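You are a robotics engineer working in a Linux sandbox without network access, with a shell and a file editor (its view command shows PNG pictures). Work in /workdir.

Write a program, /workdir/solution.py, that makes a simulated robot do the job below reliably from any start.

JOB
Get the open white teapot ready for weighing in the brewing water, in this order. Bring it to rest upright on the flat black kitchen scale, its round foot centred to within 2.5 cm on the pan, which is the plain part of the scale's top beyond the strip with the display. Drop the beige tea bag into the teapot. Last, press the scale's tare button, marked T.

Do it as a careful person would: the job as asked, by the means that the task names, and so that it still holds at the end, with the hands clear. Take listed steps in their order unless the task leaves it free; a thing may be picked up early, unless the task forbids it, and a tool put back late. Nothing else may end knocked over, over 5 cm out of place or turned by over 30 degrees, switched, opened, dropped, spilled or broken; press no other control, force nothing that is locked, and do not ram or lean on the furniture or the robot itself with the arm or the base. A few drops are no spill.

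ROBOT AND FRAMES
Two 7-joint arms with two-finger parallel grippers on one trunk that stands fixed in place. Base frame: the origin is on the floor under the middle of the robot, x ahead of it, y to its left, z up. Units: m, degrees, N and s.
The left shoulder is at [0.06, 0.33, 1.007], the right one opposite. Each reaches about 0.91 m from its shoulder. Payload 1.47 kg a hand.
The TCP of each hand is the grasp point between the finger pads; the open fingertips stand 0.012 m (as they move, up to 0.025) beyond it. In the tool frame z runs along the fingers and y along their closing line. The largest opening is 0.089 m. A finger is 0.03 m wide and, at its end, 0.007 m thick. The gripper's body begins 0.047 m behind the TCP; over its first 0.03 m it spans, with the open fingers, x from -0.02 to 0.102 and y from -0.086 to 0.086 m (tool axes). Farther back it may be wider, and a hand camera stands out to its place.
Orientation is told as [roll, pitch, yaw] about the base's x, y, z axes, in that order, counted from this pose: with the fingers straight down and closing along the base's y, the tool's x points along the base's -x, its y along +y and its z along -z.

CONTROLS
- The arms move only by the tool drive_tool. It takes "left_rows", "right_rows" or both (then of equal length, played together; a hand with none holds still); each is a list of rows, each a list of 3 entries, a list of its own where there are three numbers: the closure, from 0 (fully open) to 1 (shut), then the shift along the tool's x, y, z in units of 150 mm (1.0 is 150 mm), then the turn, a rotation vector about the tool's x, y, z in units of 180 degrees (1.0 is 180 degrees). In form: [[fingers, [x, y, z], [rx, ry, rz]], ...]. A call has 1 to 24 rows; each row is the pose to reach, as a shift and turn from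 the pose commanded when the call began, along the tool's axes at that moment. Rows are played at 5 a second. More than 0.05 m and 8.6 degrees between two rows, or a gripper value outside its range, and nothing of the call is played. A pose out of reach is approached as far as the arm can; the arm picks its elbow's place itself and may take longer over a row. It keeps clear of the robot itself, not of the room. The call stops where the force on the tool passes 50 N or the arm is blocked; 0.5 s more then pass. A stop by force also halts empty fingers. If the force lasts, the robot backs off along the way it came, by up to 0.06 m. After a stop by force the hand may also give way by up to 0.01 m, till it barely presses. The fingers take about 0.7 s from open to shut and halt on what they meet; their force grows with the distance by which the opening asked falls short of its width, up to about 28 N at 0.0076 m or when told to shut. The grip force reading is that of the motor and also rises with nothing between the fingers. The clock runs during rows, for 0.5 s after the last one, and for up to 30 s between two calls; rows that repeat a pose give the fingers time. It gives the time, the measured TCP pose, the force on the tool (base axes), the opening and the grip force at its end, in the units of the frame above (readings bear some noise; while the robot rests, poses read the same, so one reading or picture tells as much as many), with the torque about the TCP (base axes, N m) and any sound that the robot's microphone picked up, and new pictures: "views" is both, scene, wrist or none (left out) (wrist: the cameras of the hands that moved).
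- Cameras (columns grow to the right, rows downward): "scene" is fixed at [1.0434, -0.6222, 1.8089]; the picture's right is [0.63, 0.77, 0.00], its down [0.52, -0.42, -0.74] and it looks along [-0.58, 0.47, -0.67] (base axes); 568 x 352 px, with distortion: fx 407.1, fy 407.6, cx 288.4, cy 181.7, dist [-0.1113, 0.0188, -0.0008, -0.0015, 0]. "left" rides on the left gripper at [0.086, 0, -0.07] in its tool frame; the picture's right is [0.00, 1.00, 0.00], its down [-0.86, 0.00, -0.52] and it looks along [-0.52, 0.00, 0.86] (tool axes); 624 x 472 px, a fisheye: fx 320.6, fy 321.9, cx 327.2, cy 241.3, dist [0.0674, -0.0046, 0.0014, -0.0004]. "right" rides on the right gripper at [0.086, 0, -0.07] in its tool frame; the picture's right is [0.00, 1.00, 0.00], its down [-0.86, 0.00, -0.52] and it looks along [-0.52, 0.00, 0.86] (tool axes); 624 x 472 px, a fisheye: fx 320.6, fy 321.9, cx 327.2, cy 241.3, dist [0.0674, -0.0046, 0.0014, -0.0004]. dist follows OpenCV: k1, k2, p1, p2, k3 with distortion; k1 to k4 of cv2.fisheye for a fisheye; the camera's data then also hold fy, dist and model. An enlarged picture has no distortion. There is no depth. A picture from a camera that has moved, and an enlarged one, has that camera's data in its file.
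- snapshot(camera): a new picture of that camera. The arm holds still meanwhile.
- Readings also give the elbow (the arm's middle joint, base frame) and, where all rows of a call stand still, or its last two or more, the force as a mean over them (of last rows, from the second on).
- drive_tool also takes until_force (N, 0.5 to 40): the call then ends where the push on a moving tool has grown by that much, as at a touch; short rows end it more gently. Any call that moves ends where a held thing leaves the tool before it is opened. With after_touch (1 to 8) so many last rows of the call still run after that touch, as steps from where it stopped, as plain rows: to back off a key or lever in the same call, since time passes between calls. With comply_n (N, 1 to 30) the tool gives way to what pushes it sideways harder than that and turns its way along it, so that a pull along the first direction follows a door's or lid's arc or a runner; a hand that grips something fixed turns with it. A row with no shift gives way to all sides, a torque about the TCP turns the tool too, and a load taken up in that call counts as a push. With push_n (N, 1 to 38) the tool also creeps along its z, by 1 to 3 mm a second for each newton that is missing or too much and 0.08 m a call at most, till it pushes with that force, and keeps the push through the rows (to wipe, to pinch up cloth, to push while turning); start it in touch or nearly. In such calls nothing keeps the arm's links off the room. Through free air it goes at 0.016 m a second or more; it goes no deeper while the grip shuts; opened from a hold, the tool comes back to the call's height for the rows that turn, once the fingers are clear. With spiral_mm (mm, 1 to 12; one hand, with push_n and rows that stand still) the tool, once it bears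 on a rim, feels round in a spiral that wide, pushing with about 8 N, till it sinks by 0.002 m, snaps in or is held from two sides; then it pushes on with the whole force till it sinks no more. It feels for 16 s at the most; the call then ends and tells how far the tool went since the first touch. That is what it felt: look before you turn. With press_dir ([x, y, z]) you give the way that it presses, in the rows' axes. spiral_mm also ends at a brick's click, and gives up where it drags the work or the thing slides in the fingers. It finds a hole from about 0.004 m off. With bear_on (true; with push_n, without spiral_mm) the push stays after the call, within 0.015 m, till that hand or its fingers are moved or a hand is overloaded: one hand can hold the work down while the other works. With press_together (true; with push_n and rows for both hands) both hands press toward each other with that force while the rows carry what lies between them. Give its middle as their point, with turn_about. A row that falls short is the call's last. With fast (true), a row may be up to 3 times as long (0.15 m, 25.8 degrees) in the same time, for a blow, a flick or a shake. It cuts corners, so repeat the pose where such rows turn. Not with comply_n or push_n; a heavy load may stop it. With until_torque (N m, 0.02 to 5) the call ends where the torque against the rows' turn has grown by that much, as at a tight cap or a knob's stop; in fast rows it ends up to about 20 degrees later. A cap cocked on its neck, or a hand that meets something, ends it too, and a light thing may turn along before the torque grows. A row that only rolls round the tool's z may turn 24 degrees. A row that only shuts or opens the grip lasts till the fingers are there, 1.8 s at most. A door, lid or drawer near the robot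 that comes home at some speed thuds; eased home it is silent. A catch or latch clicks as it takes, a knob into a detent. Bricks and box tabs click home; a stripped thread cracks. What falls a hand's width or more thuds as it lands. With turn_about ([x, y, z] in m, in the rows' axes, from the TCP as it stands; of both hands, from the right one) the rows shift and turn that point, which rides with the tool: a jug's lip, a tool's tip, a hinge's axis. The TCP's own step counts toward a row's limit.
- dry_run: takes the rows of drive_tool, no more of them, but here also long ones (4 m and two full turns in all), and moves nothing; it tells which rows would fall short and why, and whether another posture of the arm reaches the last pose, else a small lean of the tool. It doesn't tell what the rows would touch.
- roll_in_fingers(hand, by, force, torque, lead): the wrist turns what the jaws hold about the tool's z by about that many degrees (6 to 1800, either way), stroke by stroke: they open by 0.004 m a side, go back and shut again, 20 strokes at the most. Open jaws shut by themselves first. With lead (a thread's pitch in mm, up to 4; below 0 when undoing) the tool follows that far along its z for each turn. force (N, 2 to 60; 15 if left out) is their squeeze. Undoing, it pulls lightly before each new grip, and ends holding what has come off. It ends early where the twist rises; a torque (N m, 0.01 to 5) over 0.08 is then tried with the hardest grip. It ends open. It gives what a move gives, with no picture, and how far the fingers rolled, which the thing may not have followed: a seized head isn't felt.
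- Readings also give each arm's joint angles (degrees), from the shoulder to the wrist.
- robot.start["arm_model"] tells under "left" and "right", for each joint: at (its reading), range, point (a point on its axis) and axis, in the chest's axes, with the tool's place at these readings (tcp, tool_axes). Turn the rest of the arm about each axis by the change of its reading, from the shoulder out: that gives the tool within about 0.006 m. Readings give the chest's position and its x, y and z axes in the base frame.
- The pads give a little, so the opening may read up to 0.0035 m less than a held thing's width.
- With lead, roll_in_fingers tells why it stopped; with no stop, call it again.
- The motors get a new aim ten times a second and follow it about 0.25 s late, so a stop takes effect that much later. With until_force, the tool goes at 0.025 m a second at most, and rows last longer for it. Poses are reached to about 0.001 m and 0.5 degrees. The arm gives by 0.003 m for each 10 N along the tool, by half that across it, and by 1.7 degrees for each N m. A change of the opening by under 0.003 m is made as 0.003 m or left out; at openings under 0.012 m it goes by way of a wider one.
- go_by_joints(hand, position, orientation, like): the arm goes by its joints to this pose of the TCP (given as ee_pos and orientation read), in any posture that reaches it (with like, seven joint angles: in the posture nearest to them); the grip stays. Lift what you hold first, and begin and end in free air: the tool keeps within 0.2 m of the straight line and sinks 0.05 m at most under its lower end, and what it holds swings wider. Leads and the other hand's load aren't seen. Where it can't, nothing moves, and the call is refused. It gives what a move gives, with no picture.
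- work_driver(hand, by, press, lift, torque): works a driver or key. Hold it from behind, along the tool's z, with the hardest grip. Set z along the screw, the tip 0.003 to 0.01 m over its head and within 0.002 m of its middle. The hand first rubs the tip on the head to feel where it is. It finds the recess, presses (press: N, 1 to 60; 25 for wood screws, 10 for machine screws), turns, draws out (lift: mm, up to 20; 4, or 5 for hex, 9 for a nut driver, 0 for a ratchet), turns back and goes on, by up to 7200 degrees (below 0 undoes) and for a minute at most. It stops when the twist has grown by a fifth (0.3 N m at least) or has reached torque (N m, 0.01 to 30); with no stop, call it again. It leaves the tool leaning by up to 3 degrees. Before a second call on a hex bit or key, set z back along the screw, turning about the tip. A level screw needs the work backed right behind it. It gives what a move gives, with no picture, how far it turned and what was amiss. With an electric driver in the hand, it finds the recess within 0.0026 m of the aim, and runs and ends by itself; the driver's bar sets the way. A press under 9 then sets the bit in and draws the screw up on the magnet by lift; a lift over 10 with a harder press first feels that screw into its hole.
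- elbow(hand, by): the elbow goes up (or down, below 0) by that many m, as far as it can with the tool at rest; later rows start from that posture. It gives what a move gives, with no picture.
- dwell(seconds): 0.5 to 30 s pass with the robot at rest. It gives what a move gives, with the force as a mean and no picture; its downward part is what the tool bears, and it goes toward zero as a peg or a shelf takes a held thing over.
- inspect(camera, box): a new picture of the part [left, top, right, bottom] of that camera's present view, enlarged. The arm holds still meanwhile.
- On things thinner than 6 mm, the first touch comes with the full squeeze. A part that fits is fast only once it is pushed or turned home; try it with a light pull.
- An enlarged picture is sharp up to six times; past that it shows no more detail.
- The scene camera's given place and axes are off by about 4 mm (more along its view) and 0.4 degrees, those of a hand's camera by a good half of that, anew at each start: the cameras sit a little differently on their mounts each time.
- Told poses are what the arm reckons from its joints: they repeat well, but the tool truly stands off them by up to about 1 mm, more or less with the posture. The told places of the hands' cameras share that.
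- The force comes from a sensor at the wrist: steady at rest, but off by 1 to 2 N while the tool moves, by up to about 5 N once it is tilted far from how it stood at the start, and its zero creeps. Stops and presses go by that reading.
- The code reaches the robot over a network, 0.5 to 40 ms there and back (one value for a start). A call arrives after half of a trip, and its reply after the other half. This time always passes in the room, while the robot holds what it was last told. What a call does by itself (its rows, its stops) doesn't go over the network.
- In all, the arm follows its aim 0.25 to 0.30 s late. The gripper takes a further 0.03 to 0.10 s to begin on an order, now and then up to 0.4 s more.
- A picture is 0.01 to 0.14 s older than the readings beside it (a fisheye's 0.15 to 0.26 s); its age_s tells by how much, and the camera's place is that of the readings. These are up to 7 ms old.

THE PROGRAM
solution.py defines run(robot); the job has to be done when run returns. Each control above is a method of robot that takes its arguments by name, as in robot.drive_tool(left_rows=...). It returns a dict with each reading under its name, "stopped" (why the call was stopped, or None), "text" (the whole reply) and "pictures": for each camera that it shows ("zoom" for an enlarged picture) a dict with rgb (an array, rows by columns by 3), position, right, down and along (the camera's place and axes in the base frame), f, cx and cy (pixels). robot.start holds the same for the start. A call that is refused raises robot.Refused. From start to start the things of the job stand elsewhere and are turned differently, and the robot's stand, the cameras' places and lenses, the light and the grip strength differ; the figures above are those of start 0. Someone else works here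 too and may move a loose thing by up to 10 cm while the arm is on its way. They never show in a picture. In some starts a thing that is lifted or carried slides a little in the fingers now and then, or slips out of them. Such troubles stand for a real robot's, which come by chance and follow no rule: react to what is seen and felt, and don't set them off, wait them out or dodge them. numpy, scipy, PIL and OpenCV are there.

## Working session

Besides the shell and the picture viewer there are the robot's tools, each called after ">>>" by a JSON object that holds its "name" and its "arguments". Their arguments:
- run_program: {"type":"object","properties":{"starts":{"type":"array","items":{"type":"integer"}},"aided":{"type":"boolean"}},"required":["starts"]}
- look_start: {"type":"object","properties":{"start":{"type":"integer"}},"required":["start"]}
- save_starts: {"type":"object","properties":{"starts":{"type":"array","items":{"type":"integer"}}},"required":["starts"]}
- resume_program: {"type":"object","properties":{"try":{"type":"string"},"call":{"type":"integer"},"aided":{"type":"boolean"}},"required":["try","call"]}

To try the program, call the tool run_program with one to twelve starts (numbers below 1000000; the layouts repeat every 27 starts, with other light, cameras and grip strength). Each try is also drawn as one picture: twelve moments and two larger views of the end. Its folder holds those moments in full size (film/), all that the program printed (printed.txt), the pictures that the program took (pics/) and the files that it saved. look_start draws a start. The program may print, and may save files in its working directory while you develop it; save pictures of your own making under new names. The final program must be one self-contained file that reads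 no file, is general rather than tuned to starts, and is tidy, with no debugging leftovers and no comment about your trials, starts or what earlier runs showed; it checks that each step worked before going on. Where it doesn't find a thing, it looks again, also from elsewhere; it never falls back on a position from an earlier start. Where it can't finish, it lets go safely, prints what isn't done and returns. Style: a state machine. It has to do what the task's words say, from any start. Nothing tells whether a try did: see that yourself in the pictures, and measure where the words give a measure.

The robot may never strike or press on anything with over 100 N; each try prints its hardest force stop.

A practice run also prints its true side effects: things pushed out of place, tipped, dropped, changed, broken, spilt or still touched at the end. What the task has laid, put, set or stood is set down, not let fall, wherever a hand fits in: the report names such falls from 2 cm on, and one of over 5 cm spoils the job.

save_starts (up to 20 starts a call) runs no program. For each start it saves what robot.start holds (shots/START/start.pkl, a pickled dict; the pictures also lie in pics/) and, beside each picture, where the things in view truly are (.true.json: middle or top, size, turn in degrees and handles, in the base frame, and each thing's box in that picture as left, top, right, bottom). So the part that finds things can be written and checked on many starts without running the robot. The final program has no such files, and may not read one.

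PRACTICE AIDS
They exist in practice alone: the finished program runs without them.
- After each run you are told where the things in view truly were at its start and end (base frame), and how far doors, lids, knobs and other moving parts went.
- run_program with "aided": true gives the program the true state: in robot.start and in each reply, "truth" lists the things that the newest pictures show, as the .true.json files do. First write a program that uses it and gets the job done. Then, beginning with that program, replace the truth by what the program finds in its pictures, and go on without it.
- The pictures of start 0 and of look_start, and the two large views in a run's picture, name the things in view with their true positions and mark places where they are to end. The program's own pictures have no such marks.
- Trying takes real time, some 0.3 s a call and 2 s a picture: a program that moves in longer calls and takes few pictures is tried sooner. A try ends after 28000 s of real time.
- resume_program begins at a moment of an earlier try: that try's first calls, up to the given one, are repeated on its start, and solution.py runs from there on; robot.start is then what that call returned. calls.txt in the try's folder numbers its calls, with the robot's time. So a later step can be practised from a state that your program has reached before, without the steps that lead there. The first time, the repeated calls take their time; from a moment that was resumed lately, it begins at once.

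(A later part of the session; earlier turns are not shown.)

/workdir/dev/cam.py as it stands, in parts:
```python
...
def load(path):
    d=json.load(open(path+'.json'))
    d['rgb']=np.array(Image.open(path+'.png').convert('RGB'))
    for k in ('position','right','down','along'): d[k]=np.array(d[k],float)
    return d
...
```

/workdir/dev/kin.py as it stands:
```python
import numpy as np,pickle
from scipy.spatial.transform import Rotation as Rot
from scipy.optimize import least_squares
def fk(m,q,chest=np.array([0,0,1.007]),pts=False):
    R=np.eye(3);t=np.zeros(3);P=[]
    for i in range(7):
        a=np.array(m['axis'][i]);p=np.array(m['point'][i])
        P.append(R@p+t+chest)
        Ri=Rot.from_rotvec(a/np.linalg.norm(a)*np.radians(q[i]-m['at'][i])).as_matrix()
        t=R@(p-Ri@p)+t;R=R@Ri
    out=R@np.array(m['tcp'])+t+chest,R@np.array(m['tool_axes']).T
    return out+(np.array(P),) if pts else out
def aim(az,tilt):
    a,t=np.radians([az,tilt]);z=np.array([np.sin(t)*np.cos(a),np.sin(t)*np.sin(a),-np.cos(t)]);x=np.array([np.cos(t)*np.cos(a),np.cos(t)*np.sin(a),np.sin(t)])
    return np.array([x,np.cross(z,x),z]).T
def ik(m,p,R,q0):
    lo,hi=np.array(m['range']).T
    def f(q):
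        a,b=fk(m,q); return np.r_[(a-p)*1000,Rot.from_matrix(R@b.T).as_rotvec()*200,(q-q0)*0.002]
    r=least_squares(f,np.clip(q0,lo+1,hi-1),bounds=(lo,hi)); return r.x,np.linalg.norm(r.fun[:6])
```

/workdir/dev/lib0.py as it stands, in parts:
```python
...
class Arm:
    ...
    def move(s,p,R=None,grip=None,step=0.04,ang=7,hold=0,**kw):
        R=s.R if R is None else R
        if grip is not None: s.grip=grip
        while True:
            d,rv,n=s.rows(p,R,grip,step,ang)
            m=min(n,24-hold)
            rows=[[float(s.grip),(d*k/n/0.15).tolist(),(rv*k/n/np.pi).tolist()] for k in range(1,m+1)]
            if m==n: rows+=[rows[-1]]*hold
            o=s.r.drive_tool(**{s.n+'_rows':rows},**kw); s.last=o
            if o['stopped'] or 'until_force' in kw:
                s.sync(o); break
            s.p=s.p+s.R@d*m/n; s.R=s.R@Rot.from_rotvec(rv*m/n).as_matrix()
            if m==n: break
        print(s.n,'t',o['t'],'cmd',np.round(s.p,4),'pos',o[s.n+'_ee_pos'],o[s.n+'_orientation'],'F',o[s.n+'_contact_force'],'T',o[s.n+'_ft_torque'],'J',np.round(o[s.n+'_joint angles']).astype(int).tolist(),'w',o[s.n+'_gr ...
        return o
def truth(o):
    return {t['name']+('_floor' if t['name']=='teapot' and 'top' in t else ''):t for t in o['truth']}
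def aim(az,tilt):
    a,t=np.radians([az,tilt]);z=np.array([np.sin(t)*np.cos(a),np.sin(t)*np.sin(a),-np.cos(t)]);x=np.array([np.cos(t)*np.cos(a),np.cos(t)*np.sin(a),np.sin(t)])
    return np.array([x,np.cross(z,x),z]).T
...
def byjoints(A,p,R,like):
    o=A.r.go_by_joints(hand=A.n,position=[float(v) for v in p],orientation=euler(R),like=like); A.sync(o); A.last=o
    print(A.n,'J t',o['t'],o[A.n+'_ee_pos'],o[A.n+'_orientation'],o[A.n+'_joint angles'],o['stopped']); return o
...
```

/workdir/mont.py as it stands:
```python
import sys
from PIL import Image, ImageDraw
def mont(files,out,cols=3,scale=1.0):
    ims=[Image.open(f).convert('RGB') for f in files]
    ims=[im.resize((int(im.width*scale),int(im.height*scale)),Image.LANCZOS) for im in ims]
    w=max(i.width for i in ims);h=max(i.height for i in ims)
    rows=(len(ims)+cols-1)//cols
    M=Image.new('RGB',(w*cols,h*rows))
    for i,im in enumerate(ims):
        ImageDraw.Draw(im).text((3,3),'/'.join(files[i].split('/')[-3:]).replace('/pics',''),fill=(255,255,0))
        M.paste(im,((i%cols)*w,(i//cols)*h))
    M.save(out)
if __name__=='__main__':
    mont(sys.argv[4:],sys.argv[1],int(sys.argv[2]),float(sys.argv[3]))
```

View /workdir/pics/a.png

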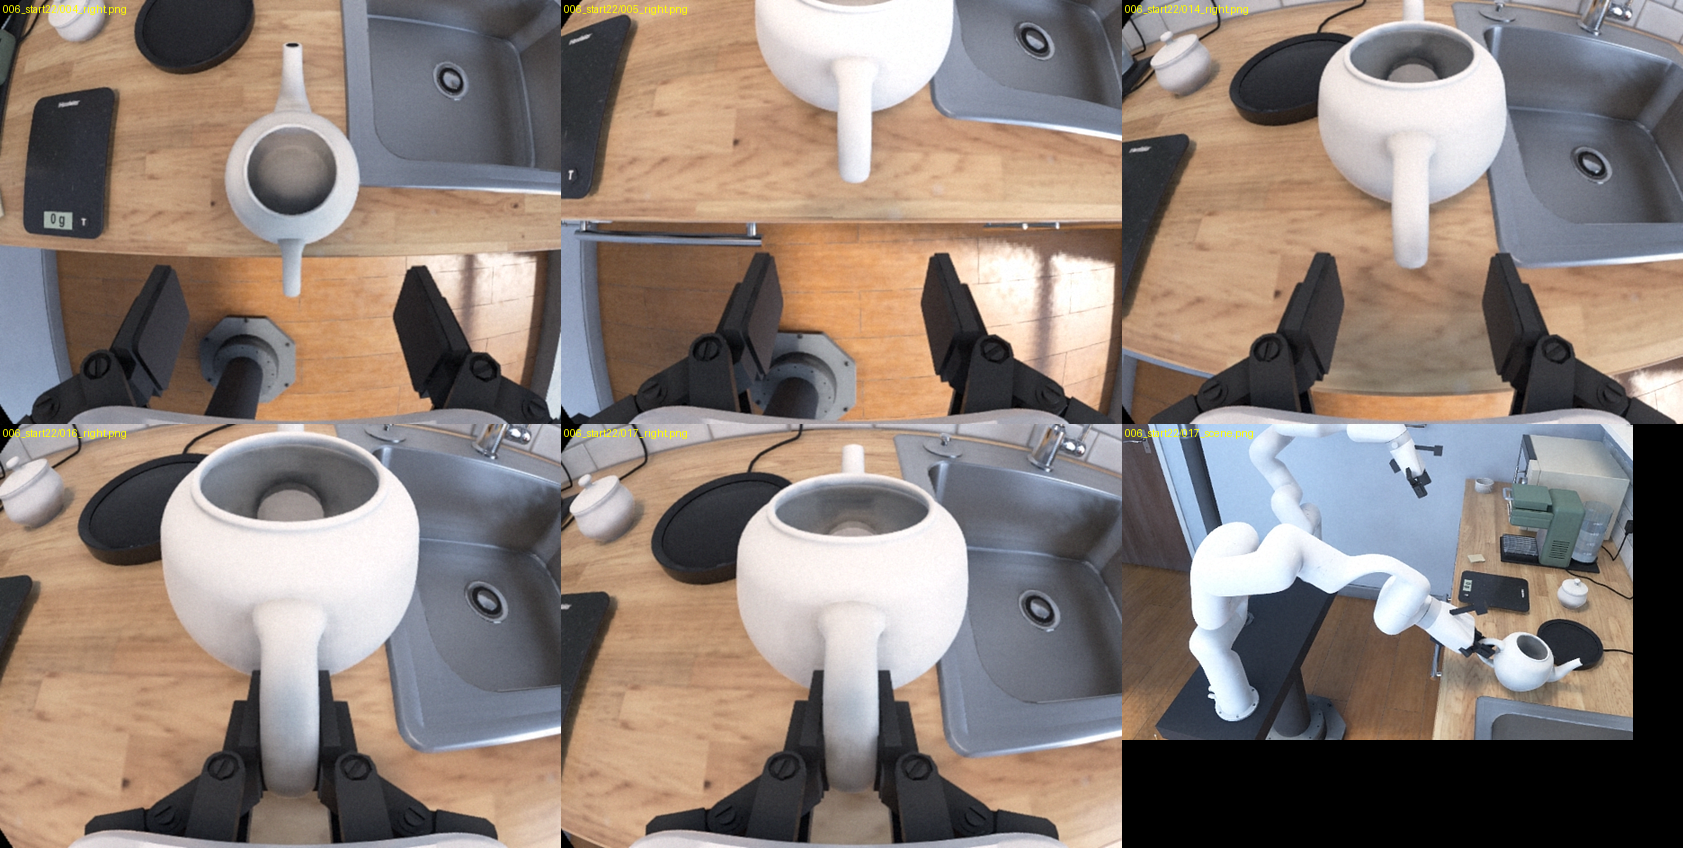

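```bash
cd /workdir; cat >> dev/lib0.py <<'E'
def potpose(robot):
    o=robot.snapshot(camera='scene'); t=truth(o)['teapot']; az=t['yaw']+180
    u=np.array([np.cos(np.radians(az)),np.sin(np.radians(az)),0]); p=np.array(t['centre'])-0.004*u; p[2]=t['foot_top_z'][0]
    return p,(az+180)%360-180,u,t
E
sed -i "s/^        print(s.n,'t'/        if LOUD[0]: print(s.n,'t'/; s/^R0=/LOUD=[True]\nR0=/" dev/lib0.py
cat dev/lib0.py > solution.py; cat >> solution.py <<'E'
def run(robot):
    LOUD[0]=False
    st=robot.start
    L=Arm(robot,'left',st);R=Arm(robot,'right',st)
    byjoints(R,[0.45,-0.2,1.15],aim(0,20),[10,-20,0,105,0,60,10])
    p,az,u,t=potpose(robot)
    R.move(p-0.13*u+[0,0,0.15],aim(az,20),grip=0.55)
    for tilt,r,h in [(0,0.087,0.086),(20,0.094,0.086),(35,0.1,0.083),(35,0.108,0.083),(10,0.108,0.075),(60,0.113,0.075),(20,0.096,0.094),(45,0.1,0.09)]:
        p,az,u,t=potpose(robot)
        Rg=aim(az,tilt); g=p-r*u+[0,0,h]
        R.move(g-0.05*Rg[:,2],Rg,grip=0.55)
        o0=R.move(g,Rg,step=0.015,hold=2)
        o=R.move(g,Rg,grip=1,hold=4)
        o=R.move(g+[0,0,0.03],Rg,step=0.006,hold=5,views='both'); t=truth(o)['teapot']
        print(tilt,r,h,'| w',o['right_gripper_width'],o['right_grasp_force'],'F',np.round(np.subtract(o['right_contact_force'],o0['right_contact_force']),1),'T',np.round(np.subtract(o['right_ft_torque'],o0['right_ft_torque']),2),'tilt',t['tilt'],t['centre'],np.round(p,3))
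        o=R.move(g+[0,0,0.0],Rg,step=0.006,hold=2)
        o=R.move(R.p,Rg,grip=0.55,hold=3)
        o=R.move(g-0.05*Rg[:,2],Rg)
E
```

```text
(no output)
```

>>> {"name": "run_program", "arguments": {"starts": [13], "aided": true}}

```text
start 13: the program ran to its end; ended at 111 s after 67 calls; force stops 0; side effects: none; picture: runs/007_start13/film.png
truly, at the start (base frame, m): teapot middle [0.667, -0.118, 0.969], turned -180.0 degrees; kitchen scale pan top [0.728, 0.129, 0.928], turned -92.0 degrees; tea bag middle [0.65, 0.32, 0.915]; kitchen scale tare button middle [0.622, 0.078, 0.929], slid to -0.0 (shut 0.0, open 0.002)
truly, at the end (base frame, m): teapot middle [0.656, -0.121, 0.969], turned 179.0 degrees; kitchen scale pan top [0.728, 0.129, 0.928], turned -92.0 degrees; tea bag middle [0.65, 0.32, 0.915]; kitchen scale tare button middle [0.622, 0.078, 0.929], slid to -0.0 (shut 0.0, open 0.002); kitchen scale middle [0.71, 0.13, 0.919], turned -92.0 degrees; dishwasher program dial middle [0.591, 0.194, 0.777], turned to 0.0 degrees (shut 0.0, open 240.0); kettle base middle [0.918, -0.067, 0.921], turned -170.0 degrees
truly, parts that move: kitchen scale tare button slides from 0 (shut) to 2 (open) mm: -0 at the start, -0 to -0 on the way, -0 at the end; dishwasher program dial turns from 0 (shut) to 240 (open) degrees: 0 at the start, 0 to 0 on the way, 0 at the end
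right J t 4.0 [0.45, -0.2004, 1.1498] [-0.1, 19.8, 179.7] [18.8, -26.7, 2.6, 118.6, -6.3, 69.7, 22.8] None
0 0.087 0.086 | w 0.0179 27.5 F [ 0.  -0.3 -3.1] T [ 0.01  0.16 -0.03] tilt 16 [0.659, -0.118, 0.978] [ 0.663 -0.118  0.91 ]
20 0.094 0.086 | w 0.0168 28.0 F [-0.3 -0.1 -6.2] T [0.02 0.55 0.  ] tilt 10 [0.664, -0.118, 0.984] [ 0.668 -0.118  0.91 ]
35 0.1 0.083 | w 0.0164 28.2 F [ 0.1  0.1 -1.4] T [ 0.04 -0.03  0.04] tilt 14 [0.656, -0.119, 0.977] [ 0.663 -0.119  0.91 ]
35 0.108 0.083 | w 0.0168 28.5 F [ 0.8 -0.5 -3.8] T [-0.02  0.26 -0.03] tilt 11 [0.659, -0.119, 0.976] [ 0.659 -0.119  0.91 ]
10 0.108 0.075 | w 0.0168 28.6 F [ 0.7  0.  -2. ] T [ 0.02  0.06 -0.01] tilt 12 [0.661, -0.119, 0.976] [ 0.658 -0.119  0.91 ]
60 0.113 0.075 | w 0.0168 27.9 F [ 0.8 -0.4 -1.9] T [-0.07 -0.02 -0.1 ] tilt 12 [0.659, -0.119, 0.976] [ 0.657 -0.119  0.91 ]
20 0.096 0.094 | w 0.0168 27.5 F [-0.1  0.1 -2.6] T [0.02 0.12 0.  ] tilt 16 [0.648, -0.12, 0.978] [ 0.657 -0.119  0.91 ]
45 0.1 0.09 | w 0.0168 28.1 F [ 0.5 -0.1 -2. ] T [-0.01  0.01  0.  ] tilt 15 [0.645, -0.12, 0.978] [ 0.654 -0.12   0.91 ]
```

```bash
cd /workdir; cat >> dev/lib0.py <<'E'
def side(az,beta,lean=0):
    a,b=np.radians([az,beta]);u=np.array([np.cos(a),np.sin(a),0]);v=np.array([-u[1],u[0],0])
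    z=v*np.cos(b)-np.array([0,0,np.sin(b)]);x=-u
    return np.array([x,np.cross(z,x),z]).T@Rot.from_euler('z',lean,degrees=True).as_matrix()
def trial(robot,R,name,g,Rg,pre,opening,shut,lift=0.03):
    R.move(pre,Rg,grip=opening)
    o0=R.move(g,Rg,step=0.01,hold=2,views='both')
    o=R.move(g,Rg,grip=shut,hold=4,views='scene'); t1=truth(o)['teapot']
    o=R.move(g+[0,0,lift],Rg,step=0.006,hold=5,views='both'); t=truth(o)['teapot']
    print(name,'| at',np.round(np.subtract(o0['right_ee_pos'],g),3),o0['right_contact_force'],'closed',t1['centre'],t1['yaw'],t1['tilt'],'w',o['right_gripper_width'],o['right_grasp_force'],'F',np.round(np.subtract(o['right_contact_force'],o0['right_contact_force']),1),'T',np.round(np.subtract(o['right_ft_torque'],o0['right_ft_torque']),2),'tilt',t['tilt'],t['centre'],t['yaw'],np.round(o['right_joint angles']))
    o=R.move(g+[0,0,0.0],Rg,step=0.006,hold=2)
    o=R.move(R.p,Rg,grip=opening,hold=3)
    o=R.move(pre,Rg,step=0.015)
E
cat dev/lib0.py > solution.py; cat >> solution.py <<'E'
def run(robot):
    LOUD[0]=False
    st=robot.start
    L=Arm(robot,'left',st);R=Arm(robot,'right',st)
    byjoints(R,[0.45,-0.2,1.15],aim(0,20),[10,-20,0,105,0,60,10])
    p,az,u,t=potpose(robot)
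    R.move(p-0.1*u+[0,-0.1,0.18],side(az,25),grip=0.55)
    for beta,r,h,lean in [(25,0.089,0.092,0),(10,0.089,0.092,0),(10,0.086,0.094,0),(10,0.092,0.09,-15),(10,0.092,0.09,15)]:
        p,az,u,t=potpose(robot); print(np.round(p,3),az)
        Rg=side(az,beta,lean); g=p-r*u+[0,0,h]-0.004*Rg[:,2]
        trial(robot,R,f'side {beta} {r} {h} {lean}',g,Rg,g-0.07*Rg[:,2],0.6,1)
    R.move(R.p+[0,0,0.1])
    p,az,u,t=potpose(robot); print(np.round(p,3),az)
    Rg=aim(az,20); R.move(p+[-0.02,0,0.19],Rg,grip=0.6)
    g=p+[-0.004,0,0.112]
    trial(robot,R,'inside',g,Rg,g-0.06*Rg[:,2],0.6,0)
    p,az,u,t=potpose(robot); print(np.round(p,3),az)
    Rg=aim(50,35)@Rot.from_euler('z',90,degrees=True).as_matrix(); w=np.array([np.cos(np.radians(50)),np.sin(np.radians(50)),0])
    g=p+0.042*w+[0,0,0.112]
    trial(robot,R,'rim',g,Rg,g-0.06*Rg[:,2],0.55,1)
E
```

```text
(no output)
```

>>> {"name": "run_program", "arguments": {"starts": [13], "aided": true}}

```text
start 13: the program ran to its end; ended at 115 s after 62 calls; force stops 0; side effects: none; picture: runs/008_start13/film.png
truly, at the start (base frame, m): teapot middle [0.667, -0.118, 0.969], turned -180.0 degrees; kitchen scale pan top [0.728, 0.129, 0.928], turned -92.0 degrees; tea bag middle [0.65, 0.32, 0.915]; kitchen scale tare button middle [0.622, 0.078, 0.929], slid to -0.0 (shut 0.0, open 0.002)
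truly, at the end (base frame, m): teapot middle [0.723, -0.134, 0.969], turned -176.0 degrees; kitchen scale pan top [0.728, 0.129, 0.928], turned -92.0 degrees; tea bag middle [0.65, 0.32, 0.915]; kitchen scale tare button middle [0.622, 0.078, 0.929], slid to -0.0 (shut 0.0, open 0.002); kettle base middle [0.918, -0.067, 0.921], turned -170.0 degrees; kitchen scale middle [0.71, 0.13, 0.919], turned -92.0 degrees; sugar bowl lid middle [0.95, 0.13, 0.986], turned 90.0 degrees; sugar bowl middle [0.95, 0.13, 0.942], turned 90.0 degrees; kettle base cord middle [1.113, -0.093, 0.937]
truly, parts that move: kitchen scale tare button slides from 0 (shut) to 2 (open) mm: -0 at the start, -0 to -0 on the way, -0 at the end; dishwasher start button slides from 0 (shut) to 2 (open) mm: -0 at the start, -0 to -0 on the way, -0 at the end; dishwasher program dial turns from 0 (shut) to 240 (open) degrees: 0 at the start, 0 to 0 on the way, 0 at the end
right J t 4.0 [0.4503, -0.1998, 1.1501] [-0.1, 19.7, -179.9] [19.2, -26.5, 2.3, 118.4, -6.3, 69.8, 22.5] None
[ 0.663 -0.118  0.91 ] 0.0
side 25 0.089 0.092 0 | at [ 0.001 -0.001  0.   ] [-0.7, -1.2, 0.6] closed [0.736, -0.178, 0.969] 180.0 0 w 0.0 20.7 F [0.  0.1 0.1] T [-0.03  0.01 -0.01] tilt 0 [0.736, -0.178, 0.969] 180.0 [ 115.  -82.  -81.  113.  -29.   50. -148.]
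[ 0.732 -0.178  0.91 ] 0.0
side 10 0.089 0.092 0 | at [ 0.    -0.001  0.002] [-0.9, -1.7, 1.1] closed [0.736, -0.178, 0.969] 180.0 0 w 0.0172 28.0 F [ 0.   0.2 -6.2] T [-0.04  0.59  0.  ] tilt 7 [0.731, -0.176, 0.988] -177.0 [ 120.  -95.  -80.   96.  -22.   59. -161.]
[ 0.728 -0.178  0.91 ] 3.0
side 10 0.086 0.094 0 | at [ 0.    -0.001  0.001] [-0.9, -1.4, 1.2] closed [0.732, -0.177, 0.969] -179.0 0 w 0.0172 27.9 F [ 0.1  0.3 -6.4] T [-0.05  0.61  0.  ] tilt 2 [0.731, -0.174, 0.998] -176.0 [ 121.  -96.  -78.   93.  -22.   63. -165.]
[ 0.728 -0.176  0.91 ] 2.0
side 10 0.092 0.09 -15 | at [ 0.001 -0.001  0.001] [-0.9, -1.3, 1.1] closed [0.734, -0.175, 0.97] -177.0 1 w 0.0156 27.7 F [ 0.2  0.1 -6.2] T [-0.07  0.63  0.01] tilt 6 [0.73, -0.172, 0.987] -173.0 [ 122. -106.  -71.   95.  -37.   65. -171.]
[ 0.729 -0.173  0.91 ] 6.0
side 10 0.092 0.09 15 | at [ 0.    -0.001  0.001] [-0.7, -1.2, 1.0] closed [0.73, -0.173, 0.969] -176.0 0 w 0.0168 27.5 F [ 1.   0.3 -3.2] T [0.03 0.09 0.02] tilt 12 [0.716, -0.177, 0.977] -178.0 [ 123. -103.  -72.   91.  -31.   69. -148.]
[ 0.72  -0.182  0.91 ] 8.0
inside | at [-0.004 -0.002  0.012] [0.5, -0.5, 0.0] closed [0.717, -0.184, 0.969] -171.0 0 w 0.0889 0.0 F [ 0.2  0.3 -0.1] T [-0.05  0.03 -0.02] tilt 0 [0.716, -0.184, 0.969] -171.0 [ 147.  -24. -124.   92.  -31.   47.   24.]
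[ 0.712 -0.142  0.91 ] 3.0
rim | at [-0.005 -0.002  0.019] [0.3, -0.9, 0.3] closed [0.723, -0.138, 0.973] -175.0 1 w 0.0066 28.0 F [ 0.1  0.1 -6.2] T [ 0.17 -0.02  0.  ] tilt 1 [0.717, -0.139, 1.004] -175.0 [ 150.  -30. -126.   92.   -6.   31.   54.]
```

```bash
cd /workdir; P=runs/008_start13/pics; ls $P | grep right.png | tr '\n' ' '; python3 - <<'E'
import glob,sys
sys.path.insert(0,'.')
from mont import mont
r=sorted(glob.glob('runs/008_start13/pics/*right.png'))
mont([r[5],r[6],r[6].replace('right','scene'),r[-2],r[-1],r[-1].replace('right','scene')],'pics/a.png',3,0.9)
E
```

```text
000_right.png 008_right.png 010_right.png 017_right.png 019_right.png 026_right.png 028_right.png 035_right.png 037_right.png 044_right.png 046_right.png 056_right.png 058_right.png 065_right.png 067_right.png 
```

View /workdir/pics/a.png

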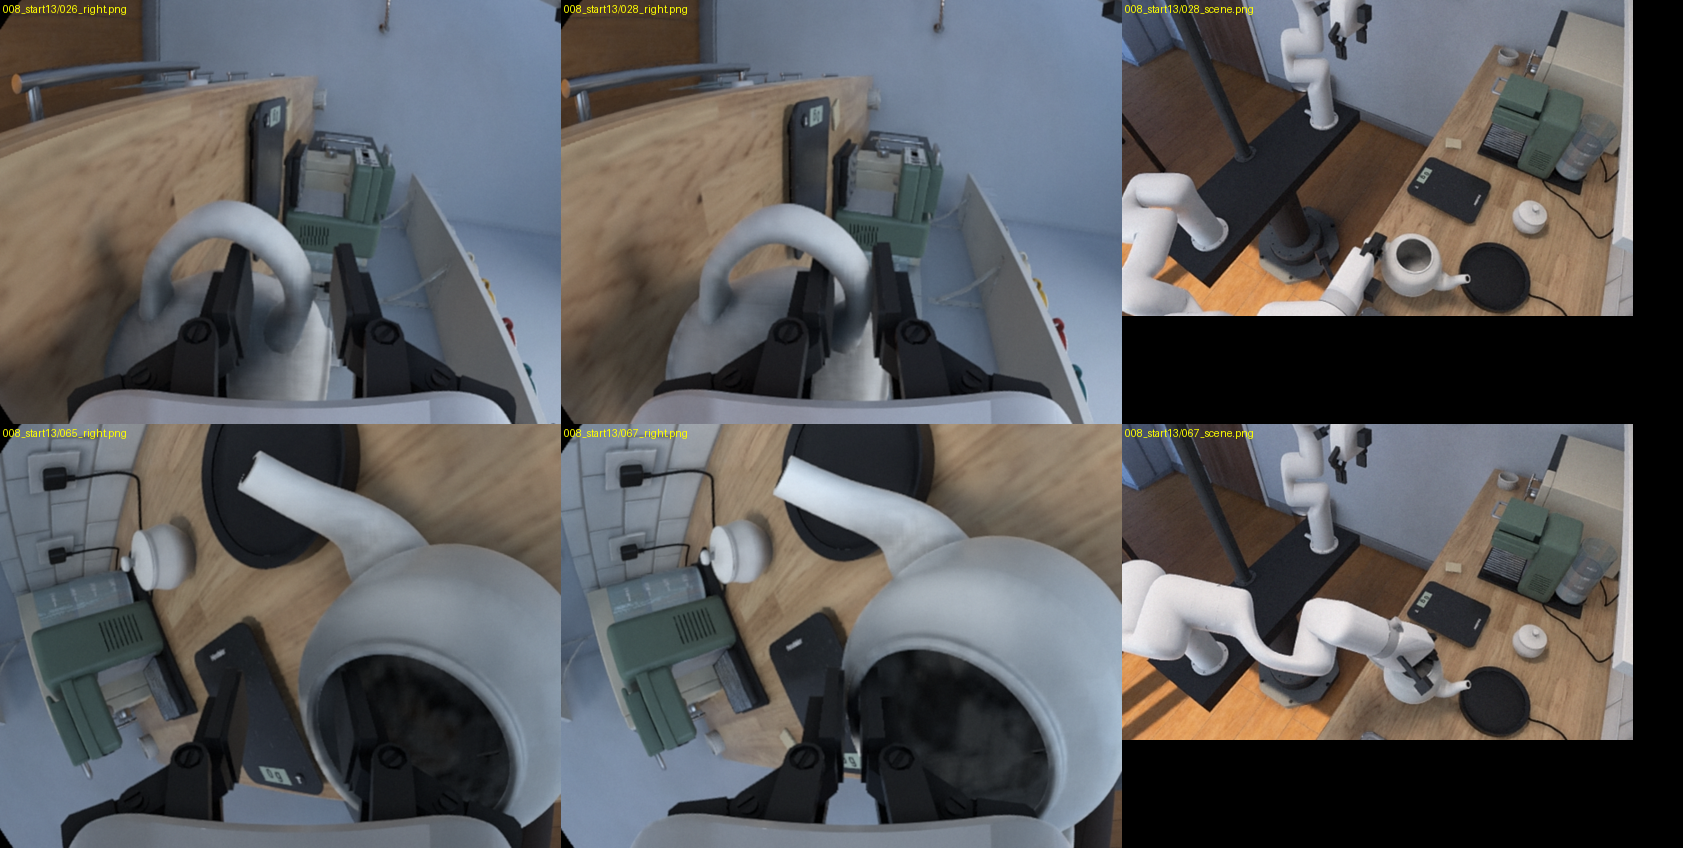

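```bash
cd /workdir; python3 - <<'E'
import sys; sys.path.insert(0,'dev')
from kin import *
from lib0 import side
np.set_printoptions(precision=2,suppress=True,linewidth=170)
M=pickle.load(open('shots/13/start.pkl','rb'))['arm_model']; m=M['right']
lo,hi=np.array(m['range']).T
def ik_sw(p,R,sw,q0):
    def f(q):
        a,b,P=fk(m,q,pts=True); S,E,W=P[1],P[3],P[5]; n=(W-S)/np.linalg.norm(W-S); e=E-S; e-=n*(e@n); up=np.array([0,0,1.])-n*n[2]; up/=np.linalg.norm(up); rt=np.cross(n,up)
        return np.r_[(a-p)*1000,Rot.from_matrix(R@b.T).as_rotvec()*200,np.degrees(np.arctan2(e@rt,e@up))-sw]
    r=least_squares(f,q0); return r.x,np.linalg.norm(r.fun)
for name,p,az in [('pot near',[0.535,-0.16,1.004],0),('pot far',[0.73,-0.21,1.004],0),('pot left',[0.585,0.0,1.004],0),('pan',[0.69,0.13,1.03],0),('pan-25',[0.70,0.167,1.03],-25)]:
  for beta in (10,30):
    R=side(az,beta); q=np.array([-15,20,0,100,-80,80,150.]); out=[]
    for sw in (-30,0,30,60,90):
        q,e=ik_sw(np.array(p),R,sw,q); out.append(f'{sw}:'+str(q.round().astype(int).tolist()).replace(' ','')+('' if e<1 else '!'))
    print(name,beta,*out)
E
```

```text
pot near 10 -30:[50,32,-69,119,94,114,134] 0:[-9,14,0,119,77,89,136] 30:[-68,32,69,121,58,66,144] 60:[-78,59,86,124,29,48,162] 90:[-78,89,93,125,-14,44,193]
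pot near 30 -30:[67,28,-83,116,81,99,142] 0:[-3,6,0,118,63,76,148] 30:[-76,28,83,121,39,56,162] 60:[-78,57,93,123,3,46,188] 90:[-74,85,100,121,-35,54,215]
pot far 10 -30:[6,58,-36,59,103,111,155] 0:[-11,53,0,59,76,96,155] 30:[-29,58,36,61,50,83,161] 60:[-41,70,66,63,21,73,172] 90:[-44,87,92,64,-10,71,186]
pot far 30 -30:[10,53,-38,57,85,102,159] 0:[-8,48,0,58,59,89,163] 30:[-27,52,38,60,32,78,171] 60:[-39,66,69,61,1,73,184] 90:[-41,82,95,60,-29,77,198]
pot left 10 -30:[57,36,-57,108,109,98,144] 0:[12,23,0,107,90,75,141] 30:[-34,36,57,108,69,52,145] 60:[-47,60,81,111,35,32,162] 90:[-49,89,91,113,-22,29,201]
pot left 30 -30:[65,32,-63,103,91,84,154] 0:[16,18,0,104,70,62,157] 30:[-35,32,64,107,42,43,170] 60:[-46,58,84,109,-4,34,200] 90:[-46,85,97,106,-47,45,227]
pan 10 -30:[41,54,-38,65,114,82,162] 0:[22,49,0,64,89,66,159] 30:[2,54,38,65,61,51,163] 60:[-11,68,68,68,26,39,176] 90:[-14,87,92,68,-19,38,199]
pan 30 -30:[15,83,139,23,91,298,38]! 0:[15,83,139,23,90,298,38]! 30:[15,83,139,23,90,298,38]! 60:[15,83,139,23,90,298,38]! 90:[15,83,139,23,90,298,38]!
pan-25 10 -30:[18,88,141,23,91,317,44]! 0:[18,88,142,23,90,317,44]! 30:[18,88,142,23,90,317,44]! 60:[18,88,142,23,90,317,44]! 90:[18,88,142,23,90,317,44]!
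pan-25 30 -30:[20,78,117,23,90,311,66]! 0:[20,78,117,23,90,311,66]! 30:[20,78,117,23,90,311,66]! 60:[20,78,117,23,90,311,66]! 90:[20,78,117,23,90,311,66]!
```

```bash
cd /workdir; python3 - <<'E'
s=open('dev/lib0.py').read()
s=s.replace("if o['stopped'] or 'until_force' in kw:","if 'out of reach' in o['text']: print('SHORT',[l for l in o['text'].split('\\n') if 'reach' in l])\n            if o['stopped'] or 'until_force' in kw or 'out of reach' in o['text']:")
s=s.replace("o0=R.move(g,Rg,step=0.01,hold=2,views='both')","o0=R.move(g,Rg,step=0.01,hold=2,views='wrist')")
open('dev/lib0.py','w').write(s)
E
cat dev/lib0.py > solution.py; cat >> solution.py <<'E'
def run(robot):
    LOUD[0]=False
    st=robot.start
    L=Arm(robot,'left',st);R=Arm(robot,'right',st)
    p,az,u,t=potpose(robot)
    byjoints(R,p+[-0.12,-0.14,0.22],side(0,35),[-5,10,0,115,65,75,148])
    robot.snapshot(camera='right')
    R.move(p-0.1*u+[0,-0.1,0.1],side(az,15),grip=0.55,hold=5,views='wrist')
    for beta,r,h,lean in [(10,0.086,0.094,0),(10,0.083,0.094,0),(10,0.086,0.094,-10),(10,0.083,0.094,-10),(10,0.086,0.093,-20),(10,0.089,0.093,-20),(10,0.089,0.093,-10),(0,0.086,0.094,-10),(25,0.086,0.094,-10)]:
        p,az,u,t=potpose(robot); print(np.round(p,3),az)
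        Rg=side(az,beta,lean); g=p-r*u+[0,0,h]-0.004*Rg[:,2]
        trial(robot,R,f'side {beta} {r} {h} {lean}',g,Rg,g-0.07*Rg[:,2],0.6,1)
E
```

```text
(no output)
```

>>> {"name": "run_program", "arguments": {"starts": [22], "aided": true}}

```text
start 22: the program ran to its end; ended at 134 s after 76 calls; force stops 0; side effects: none; picture: runs/009_start22/film.png
truly, at the start (base frame, m): teapot middle [0.725, -0.212, 0.969], turned -180.0 degrees; kitchen scale pan top [0.778, 0.129, 0.928], turned -92.0 degrees; tea bag middle [0.7, 0.32, 0.915]; kitchen scale tare button middle [0.672, 0.078, 0.929], slid to -0.0 (shut 0.0, open 0.002)
truly, at the end (base frame, m): teapot middle [0.765, -0.153, 0.969], turned 143.0 degrees; kitchen scale pan top [0.778, 0.129, 0.928], turned -92.0 degrees; tea bag middle [0.7, 0.32, 0.915]; kitchen scale tare button middle [0.672, 0.078, 0.929], slid to -0.0 (shut 0.0, open 0.002); dishwasher start button middle [0.65, -0.086, 0.771], slid to -0.0 (shut 0.0, open 0.002); kitchen scale middle [0.76, 0.13, 0.919], turned -92.0 degrees; kettle base middle [0.968, -0.067, 0.921], turned -170.0 degrees; dishwasher program dial middle [0.641, 0.194, 0.777], turned to 0.0 degrees (shut 0.0, open 240.0)
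truly, parts that move: kitchen scale tare button slides from 0 (shut) to 2 (open) mm: -0 at the start, -0 to -0 on the way, -0 at the end; dishwasher start button slides from 0 (shut) to 2 (open) mm: -0 at the start, -0 to -0 on the way, -0 at the end; dishwasher program dial turns from 0 (shut) to 240 (open) degrees: 0 at the start, 0 to 0 on the way, 0 at the end; dishwasher power button slides from 0 (shut) to 2 (open) mm: -0 at the start, -0 to -0 on the way, -0 at the end
  0.1 -6.4] T [-0.04  0.56  0.02] tilt 12 [0.719, -0.203, 0.985] -169.0 [  7.  33. -27.  91.  85. 106. 145.]
SHORT ["right hand out of reach, approached as far as the arm can: row 1 (row 1: the arm can't take that pose from this posture; short by 0.0 m and 3.0 degrees)"]
[ 0.719 -0.208  0.91 ] 11.0
side 10 0.083 0.094 0 | at [ 0.    -0.    -0.006] [-2.6, -1.5, 3.8] closed [0.722, -0.202, 0.97] -180.0 1 w 0.0173 23.9 F [ 0.8  1.8 -8. ] T [-0.21  0.31 -0.05] tilt 19 [0.718, -0.185, 0.98] -159.0 [  0.  44. -24.  74.  82. 117. 146.]
[ 0.718 -0.193  0.91 ] 7.0
side 10 0.086 0.094 -10 | at [ 0.    -0.    -0.008] [-1.7, 0.5, 0.2] closed [0.726, -0.188, 0.971] -177.0 2 w 0.0173 23.9 F [ 0.  -0.6 -5. ] T [-0.14  0.48 -0.02] tilt 13 [0.721, -0.18, 0.978] -166.0 [  3.  38. -23.  83.  82. 110. 135.]
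SHORT ["right hand out of reach, approached as far as the arm can: row 1 (row 1: the arm can't take that pose from this posture; short by 0.0 m and 3.0 degrees)"]
[ 0.722 -0.18   0.91 ] 10.0
side 10 0.083 0.094 -10 | at [-0.    -0.001 -0.007] [-2.1, -1.4, 2.9] closed [0.734, -0.167, 0.975] -179.0 8 w 0.0 19.4 F [ 0.7  2.  -2.9] T [-0.09 -0.01  0.03] tilt 1 [0.724, -0.174, 0.97] 159.0 [  2.  42. -21.  76.  82. 112. 137.]
[ 0.724 -0.174  0.91 ] -19.0
side 10 0.086 0.093 -20 | at [-0.  0. -0.] [-2.6, 0.7, 0.1] closed [0.74, -0.168, 0.973] 155.0 5 w 0.016 24.3 F [ 0.8 -0.3 -6.3] T [0.22 0.59 0.03] tilt 7 [0.735, -0.17, 0.986] 153.0 [ 16.  17. -21. 112.  96.  76. 123.]
[ 0.737 -0.168  0.91 ] -28.0
side 10 0.089 0.093 -20 | at [-0.  0.  0.] [-2.1, 0.5, -0.1] closed [0.75, -0.165, 0.972] 153.0 4 w 0.0163 24.0 F [ 0.2  0.2 -5.4] T [0.11 0.67 0.02] tilt 7 [0.75, -0.159, 0.989] 157.0 [ 18.  14. -17. 116. 104.  63. 121.]
[ 0.748 -0.157  0.91 ] -25.0
side 10 0.089 0.093 -10 | at [-0.  0.  0.] [-2.1, 0.4, 0.2] closed [0.752, -0.159, 0.969] 155.0 0 w 0.0173 24.3 F [ 0.   0.2 -6.1] T [ 0.22  0.58 -0.02] tilt 4 [0.753, -0.155, 0.994] 159.0 [ 16.  17. -15. 112. 102.  66. 132.]
[ 0.75  -0.155  0.91 ] -22.0
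side 0 0.086 0.094 -10 | at [-0.     0.001  0.   ] [-2.2, 0.4, 0.5] closed [0.757, -0.154, 0.969] 155.0 0 w 0.0184 23.9 F [ 0.  -0.1 -6.4] T [0.25 0.55 0.02] tilt 2 [0.757, -0.155, 0.998] 154.0 [ 10.  23. -12. 110. 108.  78. 127.]
[ 0.754 -0.152  0.91 ] -26.0
side 25 0.086 0.094 -10 | at [-0.     0.001 -0.001] [-2.6, 0.4, 0.0] closed [0.766, -0.149, 0.971] 154.0 2 w 0.0168 23.6 F [ 0.6 -0.1 -6.2] T [0.18 0.58 0.01] tilt 21 [0.764, -0.139, 0.981] 167.0 [ 19.  16. -14. 106.  85.  54. 150.]
```

```bash
cd /workdir; head -5 runs/009_start22/printed.txt | cut -c1-260;  python3 - <<'E'
import glob,sys
sys.path.insert(0,'.')
from mont import mont
r=sorted(glob.glob('runs/009_start22/pics/*right.png'))
mont([r[1],r[2],r[4],r[4].replace('right','scene'),r[-3],r[-1]],'pics/a.png',3,0.9)
E
```

```text
right J t 2.2 [0.6014, -0.3519, 1.1302] [55.2, -0.1, 0.0] [2.3, 28.1, -39.6, 71.6, 65.7, 115.5, 155.0] None
[ 0.721 -0.212  0.91 ] 0.0
side 10 0.086 0.094 0 | at [-0.001 -0.001 -0.001] [-1.6, 0.3, 0.5] closed [0.724, -0.212, 0.969] 180.0 0 w 0.0179 23.9 F [ 0.2  0.1 -6.4] T [-0.04  0.56  0.02] tilt 12 [0.719, -0.203, 0.985] -169.0 [  7.  33. -27.  91.  85. 106. 145.]
SHORT ["right hand out of reach, approached as far as the arm can: row 1 (row 1: the arm can't take that pose from this posture; short by 0.0 m and 3.0 degrees)"]
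[ 0.719 -0.208  0.91 ] 11.0
```

View /workdir/pics/a.png

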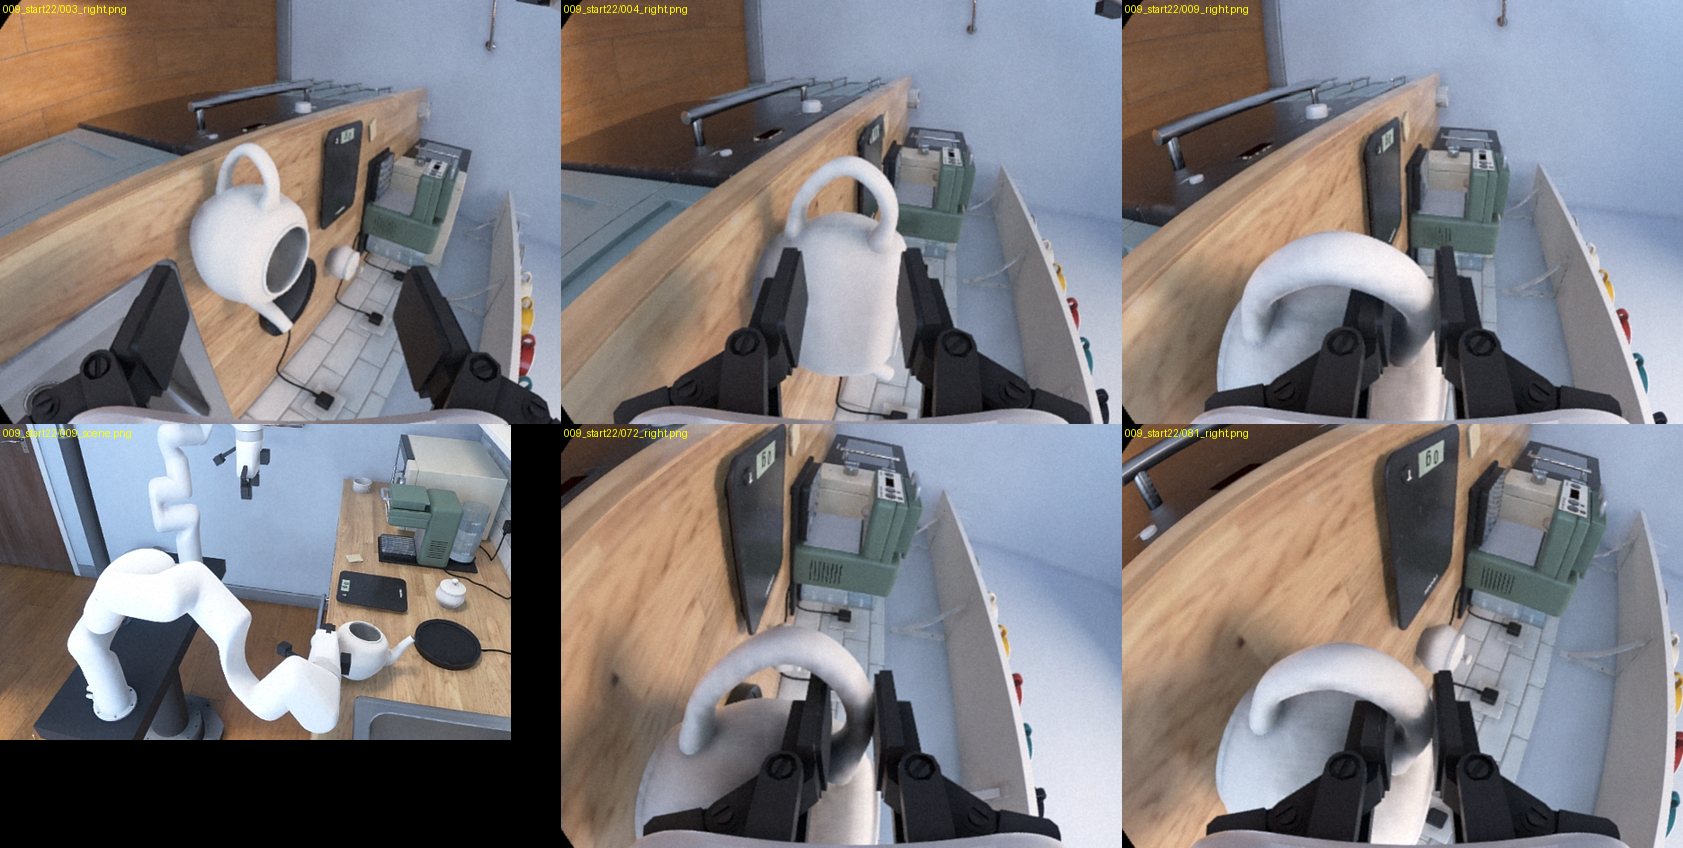

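```bash
cd /workdir; cat >> dev/lib0.py <<'E'
def rimgrip(p,az,tilt,depth,roll=90,alpha=0):
    w=np.array([np.cos(np.radians(az)),np.sin(np.radians(az)),0])
    Rg=aim(az,tilt)@Rot.from_euler('z',roll,degrees=True).as_matrix()@Rot.from_euler('y',alpha,degrees=True).as_matrix()
    return p+0.041*w+[0,0,0.112]+depth*Rg[:,2],Rg
E
cat dev/lib0.py > solution.py; cat >> solution.py <<'E'
def run(robot):
    LOUD[0]=False
    st=robot.start
    L=Arm(robot,'left',st);R=Arm(robot,'right',st)
    p,az,u,t=potpose(robot)
    g,Rg=rimgrip(p,15,40,-0.01)
    byjoints(R,g-0.2*Rg[:,2],Rg,[10,0,0,100,0,45,90])
    robot.snapshot(camera='right')
    R.move(g-0.06*Rg[:,2],Rg,grip=0.55,hold=10,views='wrist')
    for tilt,d,al in [(35,-0.012,0),(35,-0.004,0),(45,-0.012,0),(45,-0.004,0),(55,-0.012,0),(55,-0.004,0),(45,0.003,0),(25,-0.01,0),(62,-0.008,0)]:
        p,az,u,t=potpose(robot); print(np.round(p,3),az)
        g,Rg=rimgrip(p,15,tilt,d,90,al)
        trial(robot,R,f'rim {tilt} {d} {al}',g,Rg,g-0.06*Rg[:,2],0.62,1,0.04)
E
```

```text
(no output)
```

>>> {"name": "run_program", "arguments": {"starts": [22], "aided": true}}

```text
start 22: the program ran to its end; ended at 138 s after 76 calls; force stops 0; side effects: teapot is still touched; picture: runs/010_start22/film.png
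truly, at the start (base frame, m): teapot middle [0.725, -0.212, 0.969], turned -180.0 degrees; kitchen scale pan top [0.778, 0.129, 0.928], turned -92.0 degrees; tea bag middle [0.7, 0.32, 0.915]; kitchen scale tare button middle [0.672, 0.078, 0.929], slid to -0.0 (shut 0.0, open 0.002)
truly, at the end (base frame, m): teapot middle [0.796, -0.166, 0.98], turned 167.0 degrees; kitchen scale pan top [0.778, 0.129, 0.928], turned -92.0 degrees; tea bag middle [0.7, 0.32, 0.915]; kitchen scale tare button middle [0.672, 0.078, 0.929], slid to -0.0 (shut 0.0, open 0.002); kettle base middle [0.968, -0.067, 0.921], turned -170.0 degrees; kitchen scale middle [0.76, 0.13, 0.919], turned -92.0 degrees; sugar bowl lid middle [1.0, 0.13, 0.986], turned 90.0 degrees; sugar bowl middle [1.0, 0.13, 0.942], turned 90.0 degrees; kettle base cord middle [1.163, -0.093, 0.937]
truly, parts that move: kitchen scale tare button slides from 0 (shut) to 2 (open) mm: -0 at the start, -0 to -0 on the way, -0 at the end
right J t 2.4 [0.6304, -0.2356, 1.183] [-40.1, 0.2, 104.7] [10.3, -8.0, -1.8, 107.6, 5.7, 40.6, 80.6] None
[ 0.721 -0.212  0.91 ] 0.0
rim 35 -0.012 0 | at [-0.001  0.    -0.001] [-0.7, 0.3, 0.2] closed [0.723, -0.212, 0.969] -180.0 0 w 0.0061 23.8 F [-0.3  0.  -6.4] T [ 0.07 -0.25  0.  ] tilt 11 [0.715, -0.215, 1.016] 180.0 [11. 21. -2. 88.  7. 37. 81.]
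[ 0.704 -0.216  0.91 ] -2.0
rim 35 -0.004 0 | at [-0.001  0.     0.002] [-0.5, 0.4, 2.8] closed [0.697, -0.218, 0.977] 178.0 12 w 0.0061 23.6 F [-0.5 -0.3 -8.9] T [ 0.17 -0.47  0.01] tilt 12 [0.696, -0.218, 1.018] 178.0 [12. 18. -2. 92.  7. 35. 80.]
[ 0.688 -0.219  0.91 ] -3.0
rim 45 -0.012 0 | at [-0.001 -0.     0.008] [-5.6, 0.3, 9.7] closed [0.701, -0.216, 0.969] 177.0 0 w 0.0045 22.6 F [  4.9  -0.2 -15.7] T [ 0.15 -0.68  0.07] tilt 22 [0.713, -0.198, 0.99] 173.0 [ 12.  10.  -2. 108.  13.  18.  75.]
[ 0.708 -0.199  0.91 ] -6.0
rim 45 -0.004 0 | at [-0.002 -0.001  0.014] [-5.7, -0.9, 14.7] closed [0.727, -0.196, 0.969] 174.0 0 w 0.0064 24.0 F [  4.9   1.5 -20.8] T [ 0.28 -1.03 -0.04] tilt 10 [0.734, -0.192, 0.989] 175.0 [ 13.  16.  -2. 101.  10.  18.  79.]
[ 0.721 -0.195  0.91 ] -5.0
rim 55 -0.012 0 | at [-0.001 -0.002  0.015] [-5.2, 0.4, 16.7] closed [0.755, -0.187, 0.969] 174.0 0 w 0.0 19.9 F [  4.4   0.  -16.6] T [ 0.31 -0.82  0.05] tilt 0 [0.755, -0.187, 0.969] 174.0 [ 14.  16.  -0. 106.  25.   3.  65.]
[ 0.742 -0.189  0.91 ] -5.0
rim 55 -0.004 0 | at [-0.002 -0.001  0.02 ] [-5.6, -0.6, 19.8] closed [0.782, -0.18, 0.969] 174.0 0 w 0.0 19.7 F [  4.5   0.8 -19.8] T [ 0.35 -1.04  0.04] tilt 0 [0.782, -0.18, 0.969] 174.0 [15. 22. -2. 99. 24.  4. 66.]
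[ 0.764 -0.182  0.91 ] -2.0
rim 45 0.003 0 | at [-0.002 -0.     0.018] [-7.1, -1.0, 17.3] closed [0.789, -0.177, 0.97] 178.0 0 w 0.0035 22.1 F [  5.6   1.1 -21.7] T [ 0.3  -1.11  0.04] tilt 17 [0.795, -0.16, 0.98] 173.0 [19. 29. -9. 83. 15. 24. 76.]
[ 0.778 -0.169  0.91 ] -1.0
rim 25 -0.01 0 | at [-0.001  0.001 -0.   ] [-0.7, 0.0, -0.2] closed [0.779, -0.169, 0.97] 178.0 1 w 0.0064 23.4 F [-0.1 -0.1 -6. ] T [ 0.11 -0.25  0.  ] tilt 20 [0.765, -0.174, 1.024] 177.0 [ 17.  59. -25.  21.  25.  77.  83.]
[ 0.764 -0.171  0.91 ] -11.0
rim 62 -0.008 0 | at [-0.003 -0.002  0.021] [-8.4, -1.5, 21.2] closed [0.812, -0.161, 0.969] 168.0 0 w 0.0 18.4 F [  6.7   2.2 -20.9] T [ 0.14 -0.88 -0.07] tilt 0 [0.812, -0.161, 0.969] 168.0 [14. 27.  5. 95. 42. -5. 48.]
```

```bash
cd /workdir; cut -c1-250 $(ls -d runs/* | tail -1)/printed.txt | head -8
```

```text
right J t 2.4 [0.6304, -0.2356, 1.183] [-40.1, 0.2, 104.7] [10.3, -8.0, -1.8, 107.6, 5.7, 40.6, 80.6] None
[ 0.721 -0.212  0.91 ] 0.0
rim 35 -0.012 0 | at [-0.001  0.    -0.001] [-0.7, 0.3, 0.2] closed [0.723, -0.212, 0.969] -180.0 0 w 0.0061 23.8 F [-0.3  0.  -6.4] T [ 0.07 -0.25  0.  ] tilt 11 [0.715, -0.215, 1.016] 180.0 [11. 21. -2. 88.  7. 37. 81.]
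[ 0.704 -0.216  0.91 ] -2.0
rim 35 -0.004 0 | at [-0.001  0.     0.002] [-0.5, 0.4, 2.8] closed [0.697, -0.218, 0.977] 178.0 12 w 0.0061 23.6 F [-0.5 -0.3 -8.9] T [ 0.17 -0.47  0.01] tilt 12 [0.696, -0.218, 1.018] 178.0 [12. 18. -2. 92.  7. 35. 80.]
[ 0.688 -0.219  0.91 ] -3.0
rim 45 -0.012 0 | at [-0.001 -0.     0.008] [-5.6, 0.3, 9.7] closed [0.701, -0.216, 0.969] 177.0 0 w 0.0045 22.6 F [  4.9  -0.2 -15.7] T [ 0.15 -0.68  0.07] tilt 22 [0.713, -0.198, 0.99] 173.0 [ 12.  10.  -2. 108.  13.  18.  75.]
[ 0.708 -0.199  0.91 ] -6.0
```

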